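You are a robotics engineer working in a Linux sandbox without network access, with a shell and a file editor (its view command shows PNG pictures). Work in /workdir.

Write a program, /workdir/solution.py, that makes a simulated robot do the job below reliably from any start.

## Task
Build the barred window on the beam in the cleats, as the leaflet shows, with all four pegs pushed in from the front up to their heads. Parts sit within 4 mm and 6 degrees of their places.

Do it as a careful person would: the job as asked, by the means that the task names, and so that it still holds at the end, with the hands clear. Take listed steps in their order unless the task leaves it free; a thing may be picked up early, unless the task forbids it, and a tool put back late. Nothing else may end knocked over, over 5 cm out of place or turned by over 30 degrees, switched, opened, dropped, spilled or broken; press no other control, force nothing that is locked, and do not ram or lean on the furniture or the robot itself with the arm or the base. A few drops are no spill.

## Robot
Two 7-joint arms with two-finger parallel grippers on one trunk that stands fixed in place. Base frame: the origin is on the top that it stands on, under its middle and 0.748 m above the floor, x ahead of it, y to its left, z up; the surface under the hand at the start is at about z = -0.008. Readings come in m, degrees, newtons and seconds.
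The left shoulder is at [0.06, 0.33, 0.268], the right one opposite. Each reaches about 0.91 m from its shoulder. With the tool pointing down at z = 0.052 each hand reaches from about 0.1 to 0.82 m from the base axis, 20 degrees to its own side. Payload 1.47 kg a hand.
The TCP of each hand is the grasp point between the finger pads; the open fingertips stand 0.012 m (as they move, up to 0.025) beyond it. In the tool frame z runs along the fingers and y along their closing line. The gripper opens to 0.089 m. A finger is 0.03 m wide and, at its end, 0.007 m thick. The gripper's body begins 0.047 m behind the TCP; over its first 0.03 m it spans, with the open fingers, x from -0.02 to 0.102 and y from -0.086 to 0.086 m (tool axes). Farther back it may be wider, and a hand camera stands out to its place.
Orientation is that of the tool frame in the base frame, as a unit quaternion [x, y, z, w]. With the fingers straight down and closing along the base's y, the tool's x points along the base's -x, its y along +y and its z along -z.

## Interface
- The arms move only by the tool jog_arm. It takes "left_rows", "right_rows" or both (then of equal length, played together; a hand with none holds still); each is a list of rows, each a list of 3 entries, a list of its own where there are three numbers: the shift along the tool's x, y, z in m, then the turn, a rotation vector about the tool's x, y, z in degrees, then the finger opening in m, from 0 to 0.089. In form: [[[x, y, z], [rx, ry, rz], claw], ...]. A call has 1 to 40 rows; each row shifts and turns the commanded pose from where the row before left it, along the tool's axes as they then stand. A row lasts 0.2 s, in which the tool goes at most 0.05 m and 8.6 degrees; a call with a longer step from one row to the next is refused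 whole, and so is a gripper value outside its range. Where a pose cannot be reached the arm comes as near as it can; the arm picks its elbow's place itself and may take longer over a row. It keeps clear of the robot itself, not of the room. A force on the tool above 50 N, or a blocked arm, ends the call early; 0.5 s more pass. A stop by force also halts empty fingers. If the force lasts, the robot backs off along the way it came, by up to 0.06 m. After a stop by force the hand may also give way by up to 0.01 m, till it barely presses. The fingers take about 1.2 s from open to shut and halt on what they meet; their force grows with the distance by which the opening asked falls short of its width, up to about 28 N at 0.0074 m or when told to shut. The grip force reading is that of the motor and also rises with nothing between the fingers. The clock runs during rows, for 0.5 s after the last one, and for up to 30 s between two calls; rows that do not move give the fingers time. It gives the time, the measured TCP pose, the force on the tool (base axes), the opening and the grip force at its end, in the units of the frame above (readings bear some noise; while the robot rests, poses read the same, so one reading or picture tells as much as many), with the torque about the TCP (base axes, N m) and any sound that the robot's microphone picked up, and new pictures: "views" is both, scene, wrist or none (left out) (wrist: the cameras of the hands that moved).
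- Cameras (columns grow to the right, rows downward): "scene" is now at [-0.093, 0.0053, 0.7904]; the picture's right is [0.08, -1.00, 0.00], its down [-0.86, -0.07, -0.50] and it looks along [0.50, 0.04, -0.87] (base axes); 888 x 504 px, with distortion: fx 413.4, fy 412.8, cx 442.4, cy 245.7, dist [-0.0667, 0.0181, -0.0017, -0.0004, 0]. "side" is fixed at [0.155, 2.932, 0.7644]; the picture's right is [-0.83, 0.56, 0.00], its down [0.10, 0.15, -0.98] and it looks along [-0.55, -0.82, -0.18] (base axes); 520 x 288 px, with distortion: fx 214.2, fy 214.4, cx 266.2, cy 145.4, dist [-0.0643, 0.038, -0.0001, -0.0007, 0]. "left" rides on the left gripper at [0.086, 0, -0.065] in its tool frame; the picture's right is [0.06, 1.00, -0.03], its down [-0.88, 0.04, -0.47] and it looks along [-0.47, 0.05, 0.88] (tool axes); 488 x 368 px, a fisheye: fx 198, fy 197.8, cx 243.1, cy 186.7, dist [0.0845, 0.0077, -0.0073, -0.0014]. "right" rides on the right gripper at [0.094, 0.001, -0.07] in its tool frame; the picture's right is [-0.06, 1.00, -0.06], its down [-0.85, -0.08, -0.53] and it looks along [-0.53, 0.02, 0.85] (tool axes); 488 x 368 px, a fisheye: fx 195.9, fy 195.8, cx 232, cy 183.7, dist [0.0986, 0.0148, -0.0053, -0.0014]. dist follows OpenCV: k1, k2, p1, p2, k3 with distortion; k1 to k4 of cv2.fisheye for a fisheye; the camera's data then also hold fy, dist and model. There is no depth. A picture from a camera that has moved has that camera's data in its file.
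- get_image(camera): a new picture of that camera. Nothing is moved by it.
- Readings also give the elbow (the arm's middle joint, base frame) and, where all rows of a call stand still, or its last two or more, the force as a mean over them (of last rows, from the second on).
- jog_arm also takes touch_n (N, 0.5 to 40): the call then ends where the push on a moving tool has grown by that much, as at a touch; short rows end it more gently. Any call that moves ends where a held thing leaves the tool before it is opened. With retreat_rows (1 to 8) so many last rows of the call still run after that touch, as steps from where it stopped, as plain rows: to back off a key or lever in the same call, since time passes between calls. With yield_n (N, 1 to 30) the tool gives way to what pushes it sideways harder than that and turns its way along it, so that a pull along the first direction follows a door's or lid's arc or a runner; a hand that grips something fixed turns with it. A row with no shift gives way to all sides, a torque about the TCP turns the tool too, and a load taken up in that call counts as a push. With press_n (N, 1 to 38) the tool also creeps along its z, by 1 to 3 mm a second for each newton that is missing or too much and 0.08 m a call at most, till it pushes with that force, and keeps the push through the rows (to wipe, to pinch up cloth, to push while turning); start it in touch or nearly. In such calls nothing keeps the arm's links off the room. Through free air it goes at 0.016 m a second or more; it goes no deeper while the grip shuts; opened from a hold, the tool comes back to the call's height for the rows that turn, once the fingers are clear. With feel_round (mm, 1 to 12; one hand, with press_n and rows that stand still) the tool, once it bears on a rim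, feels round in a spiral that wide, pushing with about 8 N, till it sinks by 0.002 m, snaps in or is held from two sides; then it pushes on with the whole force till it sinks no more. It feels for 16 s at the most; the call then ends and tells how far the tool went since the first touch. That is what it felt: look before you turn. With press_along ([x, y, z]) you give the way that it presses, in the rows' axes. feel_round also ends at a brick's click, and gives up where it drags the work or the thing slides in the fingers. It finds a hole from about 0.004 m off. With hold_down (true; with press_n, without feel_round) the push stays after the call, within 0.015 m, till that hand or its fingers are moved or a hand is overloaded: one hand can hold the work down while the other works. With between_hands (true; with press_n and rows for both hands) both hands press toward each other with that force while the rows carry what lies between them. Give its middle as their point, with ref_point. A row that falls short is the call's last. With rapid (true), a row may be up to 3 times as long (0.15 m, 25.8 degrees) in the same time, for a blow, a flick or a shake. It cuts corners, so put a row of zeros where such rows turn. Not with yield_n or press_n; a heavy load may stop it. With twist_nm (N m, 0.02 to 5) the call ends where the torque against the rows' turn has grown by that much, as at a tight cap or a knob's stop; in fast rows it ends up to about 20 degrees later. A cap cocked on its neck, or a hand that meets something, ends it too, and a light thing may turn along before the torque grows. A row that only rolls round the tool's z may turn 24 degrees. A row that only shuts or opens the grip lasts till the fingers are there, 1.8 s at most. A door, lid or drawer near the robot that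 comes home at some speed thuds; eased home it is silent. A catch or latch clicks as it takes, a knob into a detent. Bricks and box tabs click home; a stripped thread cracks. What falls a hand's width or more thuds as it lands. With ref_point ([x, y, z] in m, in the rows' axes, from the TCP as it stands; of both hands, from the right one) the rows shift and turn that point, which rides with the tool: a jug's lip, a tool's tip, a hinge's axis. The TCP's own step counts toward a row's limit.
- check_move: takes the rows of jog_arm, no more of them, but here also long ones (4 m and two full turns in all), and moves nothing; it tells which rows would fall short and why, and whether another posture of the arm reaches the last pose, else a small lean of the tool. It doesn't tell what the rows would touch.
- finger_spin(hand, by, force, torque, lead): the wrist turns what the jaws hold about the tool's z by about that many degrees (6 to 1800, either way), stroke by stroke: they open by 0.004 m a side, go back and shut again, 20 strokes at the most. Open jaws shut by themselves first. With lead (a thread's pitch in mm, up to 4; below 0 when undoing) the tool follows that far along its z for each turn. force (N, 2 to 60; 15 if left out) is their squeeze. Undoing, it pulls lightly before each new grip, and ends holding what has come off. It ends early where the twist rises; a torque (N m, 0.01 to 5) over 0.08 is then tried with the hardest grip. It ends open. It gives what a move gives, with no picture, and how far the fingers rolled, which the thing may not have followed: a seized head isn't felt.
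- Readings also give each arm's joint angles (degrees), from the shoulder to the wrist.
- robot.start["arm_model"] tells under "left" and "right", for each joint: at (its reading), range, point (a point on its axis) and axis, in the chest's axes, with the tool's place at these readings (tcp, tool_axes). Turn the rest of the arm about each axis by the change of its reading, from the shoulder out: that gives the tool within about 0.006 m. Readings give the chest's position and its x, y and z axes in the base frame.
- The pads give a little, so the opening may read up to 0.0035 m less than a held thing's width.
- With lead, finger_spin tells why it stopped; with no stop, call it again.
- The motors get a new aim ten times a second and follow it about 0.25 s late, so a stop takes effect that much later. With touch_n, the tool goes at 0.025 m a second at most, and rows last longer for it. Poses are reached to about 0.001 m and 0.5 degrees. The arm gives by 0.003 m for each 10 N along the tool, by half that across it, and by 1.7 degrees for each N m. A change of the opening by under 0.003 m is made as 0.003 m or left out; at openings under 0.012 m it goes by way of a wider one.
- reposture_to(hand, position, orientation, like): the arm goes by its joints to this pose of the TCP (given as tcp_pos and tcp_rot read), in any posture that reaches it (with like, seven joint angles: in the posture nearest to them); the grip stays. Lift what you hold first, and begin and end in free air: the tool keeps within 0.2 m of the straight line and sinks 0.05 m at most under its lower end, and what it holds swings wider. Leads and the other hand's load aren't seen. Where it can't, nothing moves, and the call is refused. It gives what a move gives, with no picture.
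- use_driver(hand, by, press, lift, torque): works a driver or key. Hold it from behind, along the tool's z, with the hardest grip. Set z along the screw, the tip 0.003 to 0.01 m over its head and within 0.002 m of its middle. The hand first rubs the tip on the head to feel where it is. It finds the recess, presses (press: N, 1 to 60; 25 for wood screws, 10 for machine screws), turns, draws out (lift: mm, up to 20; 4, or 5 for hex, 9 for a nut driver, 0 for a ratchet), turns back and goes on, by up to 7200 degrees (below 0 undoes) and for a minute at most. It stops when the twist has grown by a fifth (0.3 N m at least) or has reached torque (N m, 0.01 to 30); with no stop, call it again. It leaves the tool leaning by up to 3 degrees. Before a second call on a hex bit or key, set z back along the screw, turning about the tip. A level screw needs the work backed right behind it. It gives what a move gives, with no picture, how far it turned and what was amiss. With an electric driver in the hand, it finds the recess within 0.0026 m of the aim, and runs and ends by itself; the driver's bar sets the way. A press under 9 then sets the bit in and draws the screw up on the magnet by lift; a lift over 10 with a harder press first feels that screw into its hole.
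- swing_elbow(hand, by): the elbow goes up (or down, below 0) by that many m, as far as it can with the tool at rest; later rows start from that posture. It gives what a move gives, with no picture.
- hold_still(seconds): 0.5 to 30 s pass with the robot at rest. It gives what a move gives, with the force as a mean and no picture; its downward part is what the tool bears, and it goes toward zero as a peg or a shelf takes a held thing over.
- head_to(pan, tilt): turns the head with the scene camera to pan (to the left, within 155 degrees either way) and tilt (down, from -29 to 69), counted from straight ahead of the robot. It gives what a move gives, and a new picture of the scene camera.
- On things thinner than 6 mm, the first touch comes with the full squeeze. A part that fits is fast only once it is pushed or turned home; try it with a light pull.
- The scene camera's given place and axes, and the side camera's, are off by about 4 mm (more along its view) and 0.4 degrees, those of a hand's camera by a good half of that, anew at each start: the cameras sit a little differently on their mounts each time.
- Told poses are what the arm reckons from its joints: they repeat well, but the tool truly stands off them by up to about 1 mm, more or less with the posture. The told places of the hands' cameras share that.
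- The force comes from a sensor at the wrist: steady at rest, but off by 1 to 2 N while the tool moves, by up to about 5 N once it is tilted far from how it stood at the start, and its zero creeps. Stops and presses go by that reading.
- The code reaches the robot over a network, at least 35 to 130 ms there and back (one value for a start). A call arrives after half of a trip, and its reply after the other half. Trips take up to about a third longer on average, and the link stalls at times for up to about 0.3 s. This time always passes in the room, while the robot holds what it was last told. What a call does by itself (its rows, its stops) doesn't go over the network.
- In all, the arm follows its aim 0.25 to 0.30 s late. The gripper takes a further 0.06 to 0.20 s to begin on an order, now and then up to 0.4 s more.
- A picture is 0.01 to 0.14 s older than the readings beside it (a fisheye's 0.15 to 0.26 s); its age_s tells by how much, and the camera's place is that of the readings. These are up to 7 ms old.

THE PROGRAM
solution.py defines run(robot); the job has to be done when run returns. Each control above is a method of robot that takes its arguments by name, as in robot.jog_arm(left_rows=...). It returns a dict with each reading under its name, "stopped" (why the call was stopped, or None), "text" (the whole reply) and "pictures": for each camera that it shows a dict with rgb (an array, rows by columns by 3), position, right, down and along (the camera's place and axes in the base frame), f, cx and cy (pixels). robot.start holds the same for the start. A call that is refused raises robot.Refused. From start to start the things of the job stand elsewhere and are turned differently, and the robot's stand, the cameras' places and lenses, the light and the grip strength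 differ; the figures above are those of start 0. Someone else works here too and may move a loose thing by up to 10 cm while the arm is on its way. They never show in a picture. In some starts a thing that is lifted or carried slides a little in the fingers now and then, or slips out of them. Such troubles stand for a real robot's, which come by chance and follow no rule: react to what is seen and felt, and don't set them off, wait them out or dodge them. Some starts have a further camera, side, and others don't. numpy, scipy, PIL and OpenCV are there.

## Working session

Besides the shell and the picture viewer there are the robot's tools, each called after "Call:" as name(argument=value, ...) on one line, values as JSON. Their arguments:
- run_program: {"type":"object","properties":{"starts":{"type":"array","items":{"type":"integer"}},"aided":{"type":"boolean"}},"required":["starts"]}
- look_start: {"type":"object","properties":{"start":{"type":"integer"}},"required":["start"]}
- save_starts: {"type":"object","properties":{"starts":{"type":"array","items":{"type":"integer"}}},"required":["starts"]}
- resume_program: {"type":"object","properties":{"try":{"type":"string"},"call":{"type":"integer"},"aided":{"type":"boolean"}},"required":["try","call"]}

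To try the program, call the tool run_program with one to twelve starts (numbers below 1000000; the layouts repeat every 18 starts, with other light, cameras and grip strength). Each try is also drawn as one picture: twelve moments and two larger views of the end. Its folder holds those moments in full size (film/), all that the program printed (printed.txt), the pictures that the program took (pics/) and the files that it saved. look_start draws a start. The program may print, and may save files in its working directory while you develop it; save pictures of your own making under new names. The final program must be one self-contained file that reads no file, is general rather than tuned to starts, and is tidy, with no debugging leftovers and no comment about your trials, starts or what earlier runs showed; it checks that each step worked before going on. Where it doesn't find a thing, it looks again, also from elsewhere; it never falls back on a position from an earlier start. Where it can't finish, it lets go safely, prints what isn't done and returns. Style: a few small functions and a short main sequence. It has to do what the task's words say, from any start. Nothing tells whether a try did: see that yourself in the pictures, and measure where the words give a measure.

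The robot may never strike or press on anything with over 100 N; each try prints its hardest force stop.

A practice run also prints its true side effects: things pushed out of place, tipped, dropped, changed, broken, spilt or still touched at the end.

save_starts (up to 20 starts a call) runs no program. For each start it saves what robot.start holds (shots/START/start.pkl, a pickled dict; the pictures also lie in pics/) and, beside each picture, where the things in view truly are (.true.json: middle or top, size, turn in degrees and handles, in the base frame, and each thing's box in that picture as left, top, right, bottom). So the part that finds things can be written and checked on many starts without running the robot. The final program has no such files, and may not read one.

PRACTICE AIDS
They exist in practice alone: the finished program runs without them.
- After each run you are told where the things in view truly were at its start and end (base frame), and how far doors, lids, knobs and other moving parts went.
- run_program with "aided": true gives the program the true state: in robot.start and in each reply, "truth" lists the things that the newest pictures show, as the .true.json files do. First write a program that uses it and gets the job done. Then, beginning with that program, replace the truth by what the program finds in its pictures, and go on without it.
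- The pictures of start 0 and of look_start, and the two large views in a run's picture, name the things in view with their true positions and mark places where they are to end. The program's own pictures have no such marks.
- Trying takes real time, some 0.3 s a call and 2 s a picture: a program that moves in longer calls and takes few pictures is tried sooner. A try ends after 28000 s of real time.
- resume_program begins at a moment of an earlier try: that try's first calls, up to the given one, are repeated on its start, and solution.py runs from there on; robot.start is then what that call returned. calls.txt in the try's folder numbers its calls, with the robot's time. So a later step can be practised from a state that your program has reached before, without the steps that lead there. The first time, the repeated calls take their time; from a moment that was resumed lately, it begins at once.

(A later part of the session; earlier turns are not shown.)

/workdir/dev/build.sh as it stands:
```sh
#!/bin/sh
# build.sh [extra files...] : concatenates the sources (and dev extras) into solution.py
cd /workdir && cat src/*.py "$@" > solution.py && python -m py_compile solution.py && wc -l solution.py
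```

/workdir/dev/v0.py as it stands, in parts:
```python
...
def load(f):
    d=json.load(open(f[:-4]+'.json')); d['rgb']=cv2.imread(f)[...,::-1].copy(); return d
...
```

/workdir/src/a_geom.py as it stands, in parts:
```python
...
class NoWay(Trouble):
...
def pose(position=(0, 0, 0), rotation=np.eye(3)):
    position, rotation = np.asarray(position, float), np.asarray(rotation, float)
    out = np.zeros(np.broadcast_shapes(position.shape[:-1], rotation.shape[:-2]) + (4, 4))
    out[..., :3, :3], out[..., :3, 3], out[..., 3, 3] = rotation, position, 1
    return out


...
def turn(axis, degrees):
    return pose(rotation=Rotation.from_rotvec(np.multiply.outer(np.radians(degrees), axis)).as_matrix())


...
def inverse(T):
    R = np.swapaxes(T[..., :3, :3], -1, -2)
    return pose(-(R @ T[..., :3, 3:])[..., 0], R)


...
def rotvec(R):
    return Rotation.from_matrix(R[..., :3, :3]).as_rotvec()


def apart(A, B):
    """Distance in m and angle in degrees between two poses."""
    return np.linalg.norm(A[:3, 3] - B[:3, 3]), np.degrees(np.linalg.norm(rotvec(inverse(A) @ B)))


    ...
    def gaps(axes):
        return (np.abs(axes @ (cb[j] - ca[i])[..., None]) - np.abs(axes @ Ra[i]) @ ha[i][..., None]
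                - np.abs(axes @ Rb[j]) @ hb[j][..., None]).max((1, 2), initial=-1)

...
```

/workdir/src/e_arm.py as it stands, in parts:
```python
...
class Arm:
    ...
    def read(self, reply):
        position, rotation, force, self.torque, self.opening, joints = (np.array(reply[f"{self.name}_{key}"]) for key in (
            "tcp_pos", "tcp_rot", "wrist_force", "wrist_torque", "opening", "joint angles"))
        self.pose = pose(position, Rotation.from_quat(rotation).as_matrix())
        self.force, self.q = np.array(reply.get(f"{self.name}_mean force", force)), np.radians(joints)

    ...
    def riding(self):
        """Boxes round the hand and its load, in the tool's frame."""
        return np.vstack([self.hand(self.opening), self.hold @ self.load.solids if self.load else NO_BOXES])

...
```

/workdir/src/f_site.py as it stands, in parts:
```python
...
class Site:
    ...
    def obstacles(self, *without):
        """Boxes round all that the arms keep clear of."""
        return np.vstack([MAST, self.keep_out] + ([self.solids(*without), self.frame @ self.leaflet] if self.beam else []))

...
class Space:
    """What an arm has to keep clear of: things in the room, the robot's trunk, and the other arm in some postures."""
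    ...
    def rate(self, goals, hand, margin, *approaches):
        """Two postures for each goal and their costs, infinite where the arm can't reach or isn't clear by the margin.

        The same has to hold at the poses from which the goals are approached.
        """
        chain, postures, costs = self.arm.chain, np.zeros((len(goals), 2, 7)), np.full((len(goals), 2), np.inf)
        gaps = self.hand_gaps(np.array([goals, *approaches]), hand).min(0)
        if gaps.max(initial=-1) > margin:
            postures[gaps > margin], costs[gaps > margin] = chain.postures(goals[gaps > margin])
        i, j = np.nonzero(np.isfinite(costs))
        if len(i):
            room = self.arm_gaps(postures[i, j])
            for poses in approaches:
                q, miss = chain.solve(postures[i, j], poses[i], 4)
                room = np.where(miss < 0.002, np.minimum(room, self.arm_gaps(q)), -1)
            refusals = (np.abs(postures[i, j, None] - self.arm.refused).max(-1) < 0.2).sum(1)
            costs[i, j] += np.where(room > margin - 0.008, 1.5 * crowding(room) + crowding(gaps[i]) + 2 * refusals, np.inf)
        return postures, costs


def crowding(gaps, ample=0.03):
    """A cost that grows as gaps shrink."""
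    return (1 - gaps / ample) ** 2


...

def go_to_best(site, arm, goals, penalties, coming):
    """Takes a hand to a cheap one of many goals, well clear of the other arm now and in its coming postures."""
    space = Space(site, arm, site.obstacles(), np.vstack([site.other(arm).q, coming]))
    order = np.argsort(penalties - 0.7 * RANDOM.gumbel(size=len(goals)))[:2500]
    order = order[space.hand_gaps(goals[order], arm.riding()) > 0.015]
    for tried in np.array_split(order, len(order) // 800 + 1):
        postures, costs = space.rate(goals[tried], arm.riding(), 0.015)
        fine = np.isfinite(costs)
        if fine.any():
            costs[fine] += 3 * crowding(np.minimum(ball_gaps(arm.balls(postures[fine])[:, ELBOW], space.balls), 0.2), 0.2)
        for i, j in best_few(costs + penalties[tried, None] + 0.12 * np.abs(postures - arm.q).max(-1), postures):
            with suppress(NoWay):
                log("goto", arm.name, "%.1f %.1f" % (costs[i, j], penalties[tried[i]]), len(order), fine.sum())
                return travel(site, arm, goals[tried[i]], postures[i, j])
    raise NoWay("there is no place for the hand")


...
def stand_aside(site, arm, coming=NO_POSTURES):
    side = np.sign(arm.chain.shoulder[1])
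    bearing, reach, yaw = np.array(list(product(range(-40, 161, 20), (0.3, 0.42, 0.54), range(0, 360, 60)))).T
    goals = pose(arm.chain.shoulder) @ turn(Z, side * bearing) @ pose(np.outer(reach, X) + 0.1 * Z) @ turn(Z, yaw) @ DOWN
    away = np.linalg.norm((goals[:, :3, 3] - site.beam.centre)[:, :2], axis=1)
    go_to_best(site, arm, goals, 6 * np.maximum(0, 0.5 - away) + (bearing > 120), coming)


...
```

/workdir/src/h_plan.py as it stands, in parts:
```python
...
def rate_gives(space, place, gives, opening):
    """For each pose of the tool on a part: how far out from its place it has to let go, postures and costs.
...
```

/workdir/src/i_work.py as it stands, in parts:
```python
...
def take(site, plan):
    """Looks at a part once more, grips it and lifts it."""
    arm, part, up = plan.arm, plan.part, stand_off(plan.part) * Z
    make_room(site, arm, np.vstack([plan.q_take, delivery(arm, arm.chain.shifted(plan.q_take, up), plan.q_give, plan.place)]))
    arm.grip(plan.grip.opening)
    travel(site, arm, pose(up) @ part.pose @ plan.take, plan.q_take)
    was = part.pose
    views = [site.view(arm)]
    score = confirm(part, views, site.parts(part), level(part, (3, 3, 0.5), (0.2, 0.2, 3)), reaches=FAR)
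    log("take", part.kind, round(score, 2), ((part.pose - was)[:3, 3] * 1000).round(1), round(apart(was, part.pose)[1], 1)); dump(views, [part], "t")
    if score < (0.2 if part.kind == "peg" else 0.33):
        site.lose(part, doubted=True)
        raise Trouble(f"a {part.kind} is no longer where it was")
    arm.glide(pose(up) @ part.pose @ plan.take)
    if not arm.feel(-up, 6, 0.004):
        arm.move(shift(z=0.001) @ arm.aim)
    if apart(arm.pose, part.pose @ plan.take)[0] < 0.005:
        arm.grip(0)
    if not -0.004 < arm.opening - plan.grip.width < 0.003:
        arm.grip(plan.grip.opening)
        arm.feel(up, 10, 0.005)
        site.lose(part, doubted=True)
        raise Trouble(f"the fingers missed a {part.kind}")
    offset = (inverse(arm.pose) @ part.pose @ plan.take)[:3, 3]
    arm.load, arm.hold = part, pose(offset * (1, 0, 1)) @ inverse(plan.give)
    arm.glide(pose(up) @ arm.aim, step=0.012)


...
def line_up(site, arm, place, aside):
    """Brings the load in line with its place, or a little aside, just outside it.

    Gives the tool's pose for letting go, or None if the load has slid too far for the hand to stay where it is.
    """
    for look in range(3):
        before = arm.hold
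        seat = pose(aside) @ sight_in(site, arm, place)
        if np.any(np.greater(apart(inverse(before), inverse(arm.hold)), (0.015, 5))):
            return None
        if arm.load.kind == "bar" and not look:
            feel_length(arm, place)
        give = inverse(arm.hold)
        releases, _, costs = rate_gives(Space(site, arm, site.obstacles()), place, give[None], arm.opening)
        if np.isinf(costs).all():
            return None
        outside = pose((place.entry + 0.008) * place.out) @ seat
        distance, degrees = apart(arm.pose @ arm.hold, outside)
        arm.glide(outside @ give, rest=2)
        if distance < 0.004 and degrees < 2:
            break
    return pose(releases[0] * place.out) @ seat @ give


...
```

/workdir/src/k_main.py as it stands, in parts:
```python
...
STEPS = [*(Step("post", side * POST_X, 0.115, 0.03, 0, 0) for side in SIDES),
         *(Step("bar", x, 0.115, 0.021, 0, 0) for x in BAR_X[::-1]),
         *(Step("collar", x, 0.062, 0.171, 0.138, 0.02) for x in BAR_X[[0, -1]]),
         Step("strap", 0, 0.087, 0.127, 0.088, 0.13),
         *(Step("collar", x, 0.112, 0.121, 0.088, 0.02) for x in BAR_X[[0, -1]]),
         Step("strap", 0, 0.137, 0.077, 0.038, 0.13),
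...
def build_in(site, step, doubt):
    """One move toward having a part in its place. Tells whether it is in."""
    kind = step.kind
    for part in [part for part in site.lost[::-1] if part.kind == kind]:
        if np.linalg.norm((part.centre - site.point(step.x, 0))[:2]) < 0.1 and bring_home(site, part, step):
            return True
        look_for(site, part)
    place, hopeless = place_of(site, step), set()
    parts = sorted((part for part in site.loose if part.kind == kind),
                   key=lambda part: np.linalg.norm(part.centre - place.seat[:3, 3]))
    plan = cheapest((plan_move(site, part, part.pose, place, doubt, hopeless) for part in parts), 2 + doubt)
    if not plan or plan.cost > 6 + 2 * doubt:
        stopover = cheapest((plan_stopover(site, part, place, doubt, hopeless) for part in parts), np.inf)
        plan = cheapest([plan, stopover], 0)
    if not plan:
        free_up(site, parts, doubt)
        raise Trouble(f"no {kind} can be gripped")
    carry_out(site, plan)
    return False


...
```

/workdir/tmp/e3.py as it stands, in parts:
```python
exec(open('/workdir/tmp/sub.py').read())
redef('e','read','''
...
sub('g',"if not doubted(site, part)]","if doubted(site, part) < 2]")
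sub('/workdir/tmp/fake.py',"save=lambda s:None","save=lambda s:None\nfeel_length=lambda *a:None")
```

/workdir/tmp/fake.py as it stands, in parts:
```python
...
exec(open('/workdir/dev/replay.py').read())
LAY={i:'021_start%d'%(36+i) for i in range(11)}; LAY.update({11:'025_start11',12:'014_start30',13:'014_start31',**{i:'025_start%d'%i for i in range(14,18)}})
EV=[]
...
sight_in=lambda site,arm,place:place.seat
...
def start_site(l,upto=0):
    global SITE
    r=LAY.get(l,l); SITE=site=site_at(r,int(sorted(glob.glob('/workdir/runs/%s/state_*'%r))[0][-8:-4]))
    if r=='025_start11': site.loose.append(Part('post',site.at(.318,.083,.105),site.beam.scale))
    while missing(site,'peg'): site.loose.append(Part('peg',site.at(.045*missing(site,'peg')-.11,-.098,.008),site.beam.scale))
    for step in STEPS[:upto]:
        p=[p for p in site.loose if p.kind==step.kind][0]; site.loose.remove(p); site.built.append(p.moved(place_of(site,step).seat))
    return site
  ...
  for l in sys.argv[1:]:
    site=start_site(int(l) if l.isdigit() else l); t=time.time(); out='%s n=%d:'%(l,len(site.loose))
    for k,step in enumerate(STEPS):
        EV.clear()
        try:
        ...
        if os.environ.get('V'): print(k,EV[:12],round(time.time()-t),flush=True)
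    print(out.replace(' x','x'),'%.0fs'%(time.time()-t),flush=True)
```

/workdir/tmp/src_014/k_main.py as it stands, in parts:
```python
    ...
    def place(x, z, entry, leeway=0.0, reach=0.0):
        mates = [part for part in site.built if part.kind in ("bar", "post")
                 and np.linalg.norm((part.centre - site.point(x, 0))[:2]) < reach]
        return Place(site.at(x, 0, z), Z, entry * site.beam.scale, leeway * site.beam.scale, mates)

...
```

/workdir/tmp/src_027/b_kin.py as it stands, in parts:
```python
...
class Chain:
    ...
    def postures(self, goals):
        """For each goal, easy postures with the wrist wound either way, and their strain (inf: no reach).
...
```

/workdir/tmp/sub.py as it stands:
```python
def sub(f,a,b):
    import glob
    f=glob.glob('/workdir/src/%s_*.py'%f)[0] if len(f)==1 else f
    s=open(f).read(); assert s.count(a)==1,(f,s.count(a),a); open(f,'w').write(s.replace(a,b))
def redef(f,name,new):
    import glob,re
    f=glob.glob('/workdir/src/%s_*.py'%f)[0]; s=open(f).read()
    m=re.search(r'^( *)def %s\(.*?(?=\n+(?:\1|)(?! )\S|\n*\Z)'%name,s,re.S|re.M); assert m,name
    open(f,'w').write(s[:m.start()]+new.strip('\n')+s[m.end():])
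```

View /workdir/tmp/m.png

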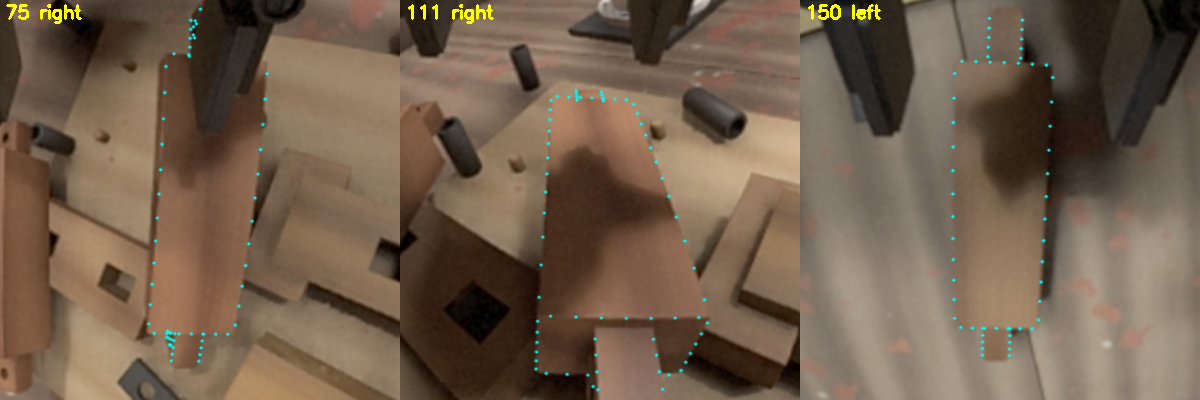

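```bash
cd /workdir && cp -r src tmp/src_028 && cat > tmp/e4.py <<'EOF'
exec(open('/workdir/tmp/sub.py').read())
sub('i','''    for look in range(3):
        before = arm.hold
        seat = pose(aside) @ sight_in(site, arm, place)
        if np.any(np.greater(apart(inverse(before), inverse(arm.hold)), (0.015, 5))):
            return None
''','''    tool = place.seat @ inverse(arm.hold)
    for look in range(3):
        seat = pose(aside) @ sight_in(site, arm, place)
        if arm.load.kind == "peg":  # it may stay a little rolled
            seat = seat @ turn(Y, np.clip(np.degrees(rotvec(inverse(seat) @ arm.pose @ arm.hold)[1]), -4.5, 4.5))
        before, tool = tool, seat @ inverse(arm.hold)
        if np.any(np.greater(apart(before, tool), (0.015, 5))):
            return None
''')
sub('i','''        give = inverse(arm.hold)
        releases, _, costs = rate_gives(Space(site, arm, site.obstacles()), place, give[None], arm.opening)
''','''        give, space = inverse(arm.hold), Space(site, arm, site.obstacles())
        releases, _, costs = rate_gives(space, place._replace(seat=seat), give[None], arm.opening)
''')
sub('i','''if score < (0.2 if part.kind == "peg" else 0.33):''','''if score < (0.2 if part.kind in ("peg", "bar") else 0.3):''')
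sub('f','''            costs[i, j] += np.where(room > margin - 0.008, 1.5 * crowding(room) + crowding(gaps[i]) + 2 * refusals, np.inf)
''','''            extra = 1.5 * crowding(room) + crowding(gaps[i]) + 2 * refusals + postures[i, j, 2] ** 2
            costs[i, j] += np.where(room > margin - 0.008, extra, np.inf)
''')
sub('k',"plan.cost > 6 + 2 * doubt","plan.cost > 4 + 2 * doubt")
sub('f','''def go_to_best(site, arm, goals, penalties, coming):''','''def go_to_best(site, arm, goals, penalties, coming, margin=0.015):''')
sub('f',"space.rate(goals[tried], arm.riding(), 0.015)","space.rate(goals[tried], arm.riding(), margin)")
sub('f','''    go_to_best(site, arm, goals, 6 * np.maximum(0, 0.5 - away) + (bearing > 120), coming)
''','''    go_to_best(site, arm, goals, 6 * np.maximum(0, 0.5 - away) + (bearing > 120), coming, -0.02)
''')
EOF
python tmp/e4.py && dev/build.sh dev/hook.py && export OMP_NUM_THREADS=1 && python - <<'EOF'
exec(open('/workdir/tmp/sub.py').read())
sub('/workdir/tmp/fake.py',"site=start_site(int(l) if l.isdigit() else l);","K0=int(os.environ.get('K',0)); site=start_site(int(l) if l.isdigit() else l,K0);")
sub('/workdir/tmp/fake.py',"enumerate(STEPS):\n        EV","enumerate(STEPS[K0:],K0):\n        EV")
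sub('/workdir/tmp/fake.py',"**{i:'025_start%d'%i for i in range(14,18)}})","**{i:'025_start%d'%i for i in range(16,18)},14:'028_start50',15:'028_start51',4:'028_start58'})")
sub('/workdir/tmp/fake.py',"print(out.replace(' x','x'),","print(re.sub(r'[ xr]{6,}',lambda m:'~%d '%m[0].count('x'),out.replace(' x','x').replace('NOWAY left','NL').replace('NOWAY right','NR')),")
EOF
(K=15 timeout 570 python tmp/fake.py 4 7 9 17 > tmp/fa.txt 2>&1 & K=15 timeout 570 python tmp/fake.py 14 8 1 16 > tmp/fb.txt 2>&1; wait; cat tmp/fa.txt tmp/fb.txt)
```

```text
1850 solution.py
4 n=4: | 15pe L6.4(52,52,g1.9)x NL NL !the peg can't be brought to its place as it is heldxxx NLxxx L8.4(52,52,g1.3) | 16pe R5.6(51,52,g1.3) NR !the peg can't be brought to its place as it is held L8.5(5,0)stopx L6.4(52,52,g1.3) NL NR NL NL NL NL | 17pe R2.3(12,12) NL NL NL NL NL NL NL NL | 18pe R2.4(11,12) NLx NR NR NR NR 166s
7 n=4: | 15pe L2.7(18,20)x | 16pe R7.1(52,52,g1.3)x NR !the peg can't be brought to its place as it is held L11.9(13,0)stopxxx FAIL | 17pe L2.3(13,12) NL !there is no free way L2.4(21,20) | 18pe R3.0(20,20)x NRx 81s
9 n=4: | 15pe L3.2(11,12) NR NR NR NRxx | 16pe R7.2(15,12,g1.5)~5 NR !the peg can't be brought to its place as it is held R7.9(15,0)stop R4.6(52,52,g1.3) | 17pe L2.5(12,12)x | 18pe R3.4(17,12) 72s
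17 n=4: | 15pe L4.9(50,52,g1.3)x NL NL !the peg can't be brought to its place as it is held L7.6(13,12)~5 NR~5 NR~5 NRxxx NR | 16pe R4.4(12,12)~7 NR !the peg can't be brought to its place as it is heldx R2.6(20,20) NL | 18pe R2.9(17,12) NL NL NL 108s
14 n=4: | 15pe R3.9(12,12)~5 | 16pe R4.2(1,0)stopxxx R2.5(20,20) | 17pe R2.8(4,0) NR | 18pe R2.5(1,0)xx 55s
8 n=4: | 15pe L5.6(52,52,g1.3)~6 NRx NRxx NRxx | 16pe R2.7(22,20)xxxx 61s
1 n=4: | 15pe L11.0(26,25,g2.2)stop L5.5(52,52,g1.3)xx | 16pe R4.5(52,52,g1.3)~3 NL rx | 17pe R3.4(14,0) | 18pe R2.1(10,12) NL 60s
16 n=4: | 15pe L4.3(20,20) NR | 16pe R4.3(51,52,g1.3)x rx NL~6 NL | 17pe R4.3(10,0) | 18pe R5.4(26,25,g2.2)xx 99s
```

```bash
cd /workdir && wc -l src/*.py && cat src/a_geom.py src/b_kin.py src/c_shapes.py
```

```text
  150 src/a_geom.py
   95 src/b_kin.py
  160 src/c_shapes.py
  247 src/d_vision.py
  146 src/e_arm.py
  243 src/f_site.py
  162 src/g_survey.py
  141 src/h_plan.py
  242 src/i_work.py
  179 src/k_main.py
 1765 total
"""Builds the barred window: posts, bars, collars and straps, top beam, pegs.

Parts are found by matching edge models to the hand cameras' pictures. Poses are 4x4 matrices in the
base frame. The window's frame lies under the middle of the bottom beam: x to the right along it,
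y to the back, z up.
"""
from collections import namedtuple
from contextlib import suppress
from functools import cached_property
from itertools import product

import cv2
import numpy as np
from scipy.spatial.transform import Rotation

X, Y, Z = np.eye(3)
CORNERS = np.array(list(product((-1.0, 1.0), repeat=3)))
NO_BOXES, NO_POSTURES = np.zeros((0, 4, 4)), np.zeros((0, 7))
RANDOM = np.random.default_rng(0)


class Trouble(Exception):
    """A step did not work as planned."""


class NoWay(Trouble):
    """No free way or reachable pose was found."""


# ---------------------------------------------------------------- poses and boxes

def best(scored):
    """The item with the highest score, which is its first entry; (0, None) where there is none."""
    return max(scored, key=lambda item: item[0], default=(0, None))


def unit(v):
    return v / (np.sqrt((v * v).sum(-1, keepdims=True)) + 1e-12)


def pose(position=(0, 0, 0), rotation=np.eye(3)):
    position, rotation = np.asarray(position, float), np.asarray(rotation, float)
    out = np.zeros(np.broadcast_shapes(position.shape[:-1], rotation.shape[:-2]) + (4, 4))
    out[..., :3, :3], out[..., :3, 3], out[..., 3, 3] = rotation, position, 1
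    return out


def shift(x=0.0, y=0.0, z=0.0):
    return pose((x, y, z))


def turn(axis, degrees):
    return pose(rotation=Rotation.from_rotvec(np.multiply.outer(np.radians(degrees), axis)).as_matrix())


def twist(v):
    """The pose made of a shift v[:3] and a rotation vector v[3:]."""
    return pose(v[..., :3], Rotation.from_rotvec(v[..., 3:].reshape(-1, 3)).as_matrix().reshape(*v.shape[:-1], 3, 3))


def inverse(T):
    R = np.swapaxes(T[..., :3, :3], -1, -2)
    return pose(-(R @ T[..., :3, 3:])[..., 0], R)


def tidy(T):
    """The same pose without the rounding errors in its rotation."""
    return pose(T[:3, 3], Rotation.from_matrix(T[:3, :3]).as_matrix())


def carry(T, points):
    return points @ np.swapaxes(T[..., :3, :3], -1, -2) + T[..., None, :3, 3]


def rotvec(R):
    return Rotation.from_matrix(R[..., :3, :3]).as_rotvec()


def apart(A, B):
    """Distance in m and angle in degrees between two poses."""
    return np.linalg.norm(A[:3, 3] - B[:3, 3]), np.degrees(np.linalg.norm(rotvec(inverse(A) @ B)))


def lean(axis):
    """Degrees between a direction and straight up."""
    return np.degrees(np.arccos(np.clip(axis[..., 2], -1, 1)))


def densify(way, step=0.045, angle=8.0):
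    """Evenly spaced poses along a way, without its first one."""
    out = []
    for A, B in zip(way, way[1:]):
        distance, degrees = apart(A, B)
        count = int(max(distance / step, degrees / angle)) + 1
        share = np.arange(1, count + 1)[:, None] / count
        out.append(pose(A[:3, 3] + share * (B[:3, 3] - A[:3, 3]),
                        A[:3, :3] @ Rotation.from_rotvec(share * rotvec(inverse(A) @ B)).as_matrix()))
    return np.concatenate(out)


def box(x, y, z):
    """A box with these spans, as the matrix that maps the cube from -1 to 1 onto it."""
    spans = np.array([x, y, z], float)
    return pose(spans.mean(1), np.diag(np.abs(spans[:, 1] - spans[:, 0]) / 2))


def box_parts(boxes):
    half = np.linalg.norm(boxes[..., :3, :3], axis=-2)
    return boxes[..., :3, 3], boxes[..., :3, :3] / half[..., None, :], half


def clearance(groups, fixed, enough=0.03):
    """For each group of boxes, its least gap to the fixed boxes, by separating axes."""
    def gaps(axes):
        return (np.abs(axes @ (cb[j] - ca[i])[..., None]) - np.abs(axes @ Ra[i]) @ ha[i][..., None]
                - np.abs(axes @ Rb[j]) @ hb[j][..., None]).max((1, 2), initial=-1)

    ca, Ra, ha = box_parts(groups.reshape(-1, 4, 4))
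    cb, Rb, hb = box_parts(fixed)
    reach_a, reach_b = (np.abs(Ra) @ ha[..., None])[..., 0], (np.abs(Rb) @ hb[..., None])[..., 0] + enough
    limits = zip(np.hstack([reach_a + ca, reach_a - ca]).T, np.hstack([cb - reach_b, -cb - reach_b]).T.copy())
    i, j = np.nonzero(np.all([high[:, None] > low for high, low in limits], 0))
    near = gaps(Rb[j].transpose(0, 2, 1)) < enough
    i, j, least = i[near], j[near], np.full(len(groups), enough)
    A, B = Ra[i].transpose(0, 2, 1), Rb[j].transpose(0, 2, 1)
    crossed = np.cross(A[:, :, None], B[:, None]).reshape(-1, 9, 3) + 1e-6 * Z
    np.minimum.at(least, i // groups.shape[1], gaps(np.concatenate([A, B, unit(crossed)], 1)))
    return least


def cubes(balls):
    """Boxes that stand for balls, which are rows of centre and radius."""
    return pose(balls[..., :3], 0.9 * balls[..., 3:, None] * np.eye(3))


def ball_gaps(a, b):
    """The least gaps between groups of balls."""
    squares = ((a[..., :3] ** 2).sum(-1)[..., None] + (b[..., :3] ** 2).sum(-1)[..., None, :]
               - 2 * a[..., :3] @ np.swapaxes(b[..., :3], -1, -2))
    return (np.sqrt(np.abs(squares)) - a[..., 3:] - b[..., None, :, 3]).min((-1, -2))


def hidden(eye, points, boxes, slack=0.002):
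    """Which points lie behind one of the boxes, as seen from the eye."""
    to_cube = np.linalg.inv(boxes)[:, :3].astype(np.float32)
    origin, ray = to_cube @ np.float32([*eye, 1])[:, None], to_cube[..., :3] @ np.float32(points - eye).T + 1e-9
    low, high = (-1 - origin) / ray, (1 - origin) / ray
    enter, leave = np.minimum(low, high).max(1), np.maximum(low, high).min(1)
    end = 1 - slack / np.linalg.norm(points - eye, axis=1)
    return ((enter < leave) & (enter > 0) & (enter < end)).any(0)


# ---------------------------------------------------------------- arm kinematics

LINKS = np.array(  # balls along an arm: a joint, offsets from it along the axes of joints 1 to 5, and a radius
    [(1, aside, up, 0, 0, 0, 0.05) for up, aside in [*product((0, 0.06, 0.12), (0, 0.07)), (0.18, 0), (0.24, 0)]]
    + [(3, 0, 0, aside, 0, 0, 0.047) for aside in (0.03, -0.02, -0.07)] + [(5, 0, 0, -0.06, -0.27, 0, 0.048)]
    + [(5, 0, 0, 0, -back, 0, 0.046) for back in (0.24, 0.18, 0.12, 0.06, 0)] + [(5, 0, 0, 0, 0, -0.045, 0.04)])
SHOULDER, ELBOW, FOREARM_ON, ELBOW_TO_WRIST = slice(6), slice(6, 13), slice(13, None), slice(6, len(LINKS))


class Chain:
    """Kinematics of one arm, for many postures at once (angles in radians)."""

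    def __init__(self, model, chest):
        self.rest = np.radians(model["at"])
        self.low, self.high = np.radians(model["range"]).T
        self.low[3] = 0.6  # short of where the elbow is stretched
        self.points = carry(chest, np.array(model["point"]))
        self.axes = unit(np.array(model["axis"])) @ chest[:3, :3].T
        self.tool = chest @ tidy(pose(model["tcp"], np.transpose(model["tool_axes"])))
        self.shoulder = self.points[0]

    def forward(self, q):
        """The tool's poses, and a point on each joint's axis with that axis."""
        T, points, axes = np.tile(np.eye(4), (len(q), 1, 1)), [], []
        for point, axis, angle in zip(self.points, self.axes, (q - self.rest).T):
            points.append(T[:, :3, :3] @ point + T[:, :3, 3])
            axes.append(T[:, :3, :3] @ axis)
            R = Rotation.from_rotvec(angle[:, None] * axis).as_matrix()
            T = T @ pose(point - R @ point, R)
        return T @ self.tool, np.stack(points, 1), np.stack(axes, 1)

    def links(self, q):
        """The tool's poses, and balls along the arm."""
        T, points, axes = self.forward(q)
        centres = points[:, LINKS[:, 0].astype(int)] + self.axes[0, 2] * LINKS[:, 1:6] @ axes[:, 1:6]
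        return T, np.insert(centres, 3, LINKS[:, 6], -1)

    def strain(self, q):
        """How awkward postures are: joints near their ends, the elbow swung out."""
        room = np.minimum(q - self.low, self.high - q)
        return (np.maximum(0, 1 - room / 0.4) ** 2).sum(-1) + 0.5 * q[..., 2] ** 2 + 0.1 * q[..., 4] ** 2

    def solve(self, q, goals, rounds, relax=0.0):
        """Damped least-squares steps toward the goals; gives the postures and how far they miss."""
        low, high = self.low + 0.06, self.high - 0.06
        for left in range(rounds, -1, -1):
            T, points, axes = self.forward(q)
            error = np.hstack([goals[..., :3, 3] - T[:, :3, 3], 0.25 * rotvec(goals @ inverse(T))])
            if not left:
                return q, np.linalg.norm(error, axis=1)
            J = np.concatenate([np.cross(axes, T[:, None, :3, 3] - points), 0.25 * axes], 2).transpose(0, 2, 1)
            wish = np.zeros_like(q)
            if relax and left > 4:
                slope = (self.strain(q[:, None] + 1e-3 * np.eye(7)) - self.strain(q)[:, None]) / 1e-3
                wish = np.clip(-relax * slope, -0.2, 0.2)
            for _ in range(2):
                rest = error[..., None] - J @ wish[..., None]
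                step = wish + (J.transpose(0, 2, 1) @ np.linalg.solve(
                    J @ J.transpose(0, 2, 1) + 1e-4 * np.eye(6), rest))[..., 0]
                J = J * ~(((q <= low) & (step < 0)) | ((q >= high) & (step > 0)))[:, None]
            q = np.clip(q + step / np.maximum(1, np.abs(step).max(1, keepdims=True) / 0.4), low, high)

    def postures(self, goals):
        """For each goal, easy postures with the wrist wound either way, and their strain (inf: no reach).

        Close to the shoulder, the wrist may have to be turned over.
        """
        goals = np.repeat(goals, 2, 0)
        away = goals[:, :3, 3] - 0.25 * goals[:, :3, 2] - self.shoulder
        q, strain, todo = np.zeros((len(goals), 7)), np.full(len(goals), np.inf), np.ones(len(goals), bool)
        for bend in ((-10, 0, 110, 0, 70), (-10, 0, 160, 140, -25), (-10, 0, 160, -140, -25)):
            seeds = np.radians([(0, *bend, wound) for wound in (-100, 100)] * (len(goals) // 2))
            seeds[:, 0] = np.arctan2(away[:, 1], away[:, 0]) * np.sign(self.axes[0, 2])
            q[todo], miss = self.solve(seeds[todo], goals[todo], 26, relax=0.25)
            strain[todo] = np.where(miss < 0.001, self.strain(q[todo]), np.inf)
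            todo = np.isinf(strain) & (np.linalg.norm(away, axis=1) < 0.24)
            if not todo.any():
                break
        return q.reshape(-1, 2, 7), strain.reshape(-1, 2)

    def shifted(self, q, by):
        """The posture near q that shifts the tool by that much."""
        return self.solve(q[None], pose(by) @ self.forward(q[None])[0], 6)[0][0]

    def follow(self, q, way):
        """The postures along a way from posture q, or None where the arm would fall short."""
        trail = [q[None]]
        for goal in densify(way, 0.05, 12):
            q, miss = self.solve(trail[-1], goal, 3)
            if miss[0] > 0.002:
                return None
            trail.append(q)
        return np.concatenate(trail)


# ---------------------------------------------------------------- the kit
# An edge sample is a row of: point, tangent, the normals of its two faces, and a radius. With a radius,
# the point lies on the axis of a round thing and stands for that thing's outline.

def samples(points, tangents, face_a, face_b, radius=0.0):
    columns = np.broadcast_arrays(points, tangents, face_a, face_b)
    return np.column_stack([*columns, np.broadcast_to(radius, len(points))])


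def line(a, b, face_a, face_b, radius=0.0):
    a, b = np.array(a, float), np.array(b, float)
    count = int(np.sqrt(np.linalg.norm(b - a)) * 30) + 1
    return samples(a + (np.arange(count)[:, None] + 0.5) / count * (b - a), unit(b - a), face_a, face_b, radius)


def block_edges(solid):
    centre, _, half = box_parts(solid)
    rows = []
    for (u, v, w), i, j in product([(X, Y, Z), (Y, Z, X), (Z, X, Y)], SIDES, SIDES):
        middle = centre + half * (i * v + j * w)
        rows.append(line(middle - half * u, middle + half * u, i * v, j * w))
    return np.vstack(rows)


def rod_edges(a, b, radius):
    return np.vstack([line(a, b, 0 * X, 0 * X, side * radius) for side in SIDES])


def ring_edges(centre, normal, radius, hole=True, count=10):
    angles = (np.arange(count)[:, None] + 0.5) * 2 * np.pi / count
    radial = np.cos(angles) * X + np.sin(angles) * np.cross(normal, X)
    return samples(centre + radius * radial, np.cross(normal, radial), normal, normal if hole else radial)


def oblong_edges(centre, normal, x, y):
    corners = [centre + i * x * X + j * y * Y for i, j in ((1, 1), (-1, 1), (-1, -1), (1, -1))]
    return np.vstack([line(a, b, normal, normal) for a, b in zip(corners, corners[1:] + corners[:1])])


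SIDES = (-1, 1)
BAR_X = 0.043 * (np.arange(6) - 2.5)
POST_X = 0.165


def beam_shape(half, face, back):
    """A beam with its holes in the face at this height."""
    solid, out = box((-half, half), (-0.025, 0.025), (face, back)), np.sign(face - back) * Z
    edges = [block_edges(solid)] + [ring_edges(x * X + face * Z, out, 0.006) for x in BAR_X]
    edges += [oblong_edges(i * POST_X * X + face * Z, out, 0.0127, 0.0087) for i in SIDES]
    edges += [ring_edges(i * POST_X * X + j * 0.025 * Y + face * Z - 0.016 * out, j * Y, 0.0042)
              for i, j in product(SIDES, SIDES)]
    return edges, [solid]


def post_shape():
    solids = [box((-0.018, 0.018), (-0.025, 0.025), (-0.075, 0.075))]
    solids += [box((-0.0125, 0.0125), (-0.0085, 0.0085), (k * 0.075, k * 0.105)) for k in SIDES]
    edges = [block_edges(solids[0])] + [oblong_edges(k * 0.105 * Z, k * Z, 0.0103, 0.0063) for k in SIDES]
    edges += [line((i * 0.0125, j * 0.0085, k * 0.076), (i * 0.0125, j * 0.0085, k * 0.101), i * X, j * Y)
              for i, j, k in product(SIDES, repeat=3)]
    edges += [ring_edges(j * 0.0085 * Y + k * 0.091 * Z, j * Y, 0.0044, count=6) for j, k in product(SIDES, SIDES)]
    return edges, solids


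def bar_shape():
    edges = [rod_edges(0 * Z, k * 0.092 * Z, 0.006) for k in SIDES]
    edges += [ring_edges(k * 0.096 * Z, k * Z, 0.0043, hole=False, count=16) for k in SIDES]
    return edges, [box((-0.006, 0.006), (-0.006, 0.006), (-0.096, 0.096))]


def collar_shape():
    edges = [rod_edges(-0.022 * Z, 0.022 * Z, 0.0097)]
    edges += [ring_edges(k * 0.0218 * Z, k * Z, 0.0096, hole=False, count=14) for k in SIDES]
    edges += [ring_edges(k * 0.0218 * Z, k * Z, 0.0064, count=6) for k in SIDES]
    return edges, [box((-0.01, 0.01), (-0.01, 0.01), (-0.022, 0.022))]


def strap_shape():
    solid = box((-0.128, 0.128), (-0.0125, 0.0125), (-0.003, 0.003))
    return [block_edges(solid)] + [ring_edges(x * X + k * 0.003 * Z, k * Z, 0.0068)
                                   for x, k in product(BAR_X, SIDES)], [solid]


def peg_shape():
    solids = [box(*[(-0.008, 0.008)] * 3), box((-0.004, 0.004), (0.008, 0.056), (-0.004, 0.004))]
    shaft = [rod_edges(a * Y, b * Y, radius) for a, b, radius in (
        (0.009, 0.028, 0.004), (0.028, 0.046, 0.004), (0.0485, 0.0495, 0.0035), (0.0525, 0.0535, 0.0024))]
    return [block_edges(solids[0]), *shaft, ring_edges(0.056 * Y, Y, 0.0015, hole=False)], solids


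SHAPES = {kind: (np.vstack(edges), np.array(solids)) for kind, (edges, solids) in {
    "beam": beam_shape(0.225, 0.04, 0), "top beam": beam_shape(0.205, -0.02, 0.02), "post": post_shape(),
    "bar": bar_shape(), "collar": collar_shape(), "strap": strap_shape(), "peg": peg_shape()}.items()}

UPRIGHT, LYING = np.eye(4), turn(Y, 90)
RESTS = {"post": [UPRIGHT, LYING, LYING @ turn(Z, 90)], "bar": [UPRIGHT, LYING], "collar": [UPRIGHT, LYING, LYING],
         "strap": [UPRIGHT], "top beam": [UPRIGHT], "peg": [turn(Z, 90)]}
TINTS = {  # log of brightness, of red over green and of green over blue, against the bench
    "post": (-0.2, 0.2, 0.15), "top beam": (-0.1, 0.17, 0.15), "bar": (0, -0.14, -0.12), "collar": (-1, -0.1, -0.18),
    "strap": (-0.8, -0.12, -0.2), "peg": (0.4, -0.03, 0.2)}

FLOORS = np.array([box((-1.5, 1.5), (-1, 1), (-0.1, -0.009)), box((-0.437, 0.437), (-0.126, 0.2), (-0.05, 0))])
FURNITURE = np.array(
    [*FLOORS,                                                                                 # bench and board
     box((-1.5, 1.5), (0.48, 0.6), (0, 1)), box((0.785, 0.9), (-1, 1), (0, 1)),               # walls
     box((-0.415, -0.288), (-0.095, 0.095), (0, 0.04)),                                       # bar rack
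     box((0.287, 0.422), (0.053, 0.113), (0, 0.028)),                                         # post rack
     box((-0.11, 0.11), (-0.077, -0.067), (0, 0.004))]                                        # peg rail
    + [box((i * 0.205, i * 0.238), (-0.039, 0.039), (0, 0.03)) for i in SIDES]                # cleats
    + [box((i * x, i * (x + 0.01)), (0.147, 0.183), (0, 0.014))                               # strap rests
       for i, x in product(SIDES, (0.061, 0.23))]
    + [box((x - 0.004, x + 0.004), (y - 0.004, y + 0.004), (0, 0.014))                        # collar pins
       for x, y in product((0.315, 0.385), (-0.015, -0.08))])


def leaflet(middle, half):
    return shift(middle, 0.24) @ turn(X, -27) @ box((-half, half), (0, 0.2), (0, 0.32))[None]


class Part:
    """A part of the kit, at the kit's scale, where it is believed to be."""

    def __init__(self, kind, at, scale):
        self.kind, self.pose, self.scale = kind, at, scale

    @property
    def centre(self):
        return self.pose[:3, 3]

    @property
    def edges(self):
        return SHAPES[self.kind][0] * np.r_[[self.scale] * 3, [1] * 9, self.scale]

    @property
    def solids(self):
        return np.diag([self.scale] * 3 + [1]) @ SHAPES[self.kind][1]

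    @property
    def corners(self):
        return carry(self.solids, CORNERS).reshape(-1, 3)

    def spine(self, count):
        """Points along the middle of the part."""
        spans = np.ptp(self.corners, axis=0)
        return np.linspace(self.corners.min(0), self.corners.max(0), 2 * count + 1)[1::2] * (spans == spans.max())

    def moved(self, to):
        return Part(self.kind, to, self.scale)

    def boxes(self):
        return self.pose @ self.solids

    def cores(self):
        """Boxes just inside the part, which hide what lies behind it."""
        slim = 0.65 if self.kind in ("bar", "collar", "peg") else 0.9
        half = box_parts(self.solids)[2]
        return self.boxes() * np.pad(np.where(half > 0.02, 1 - 0.001 / half, slim), ((0, 0), (0, 1)),
                                     constant_values=1)[:, None]
```

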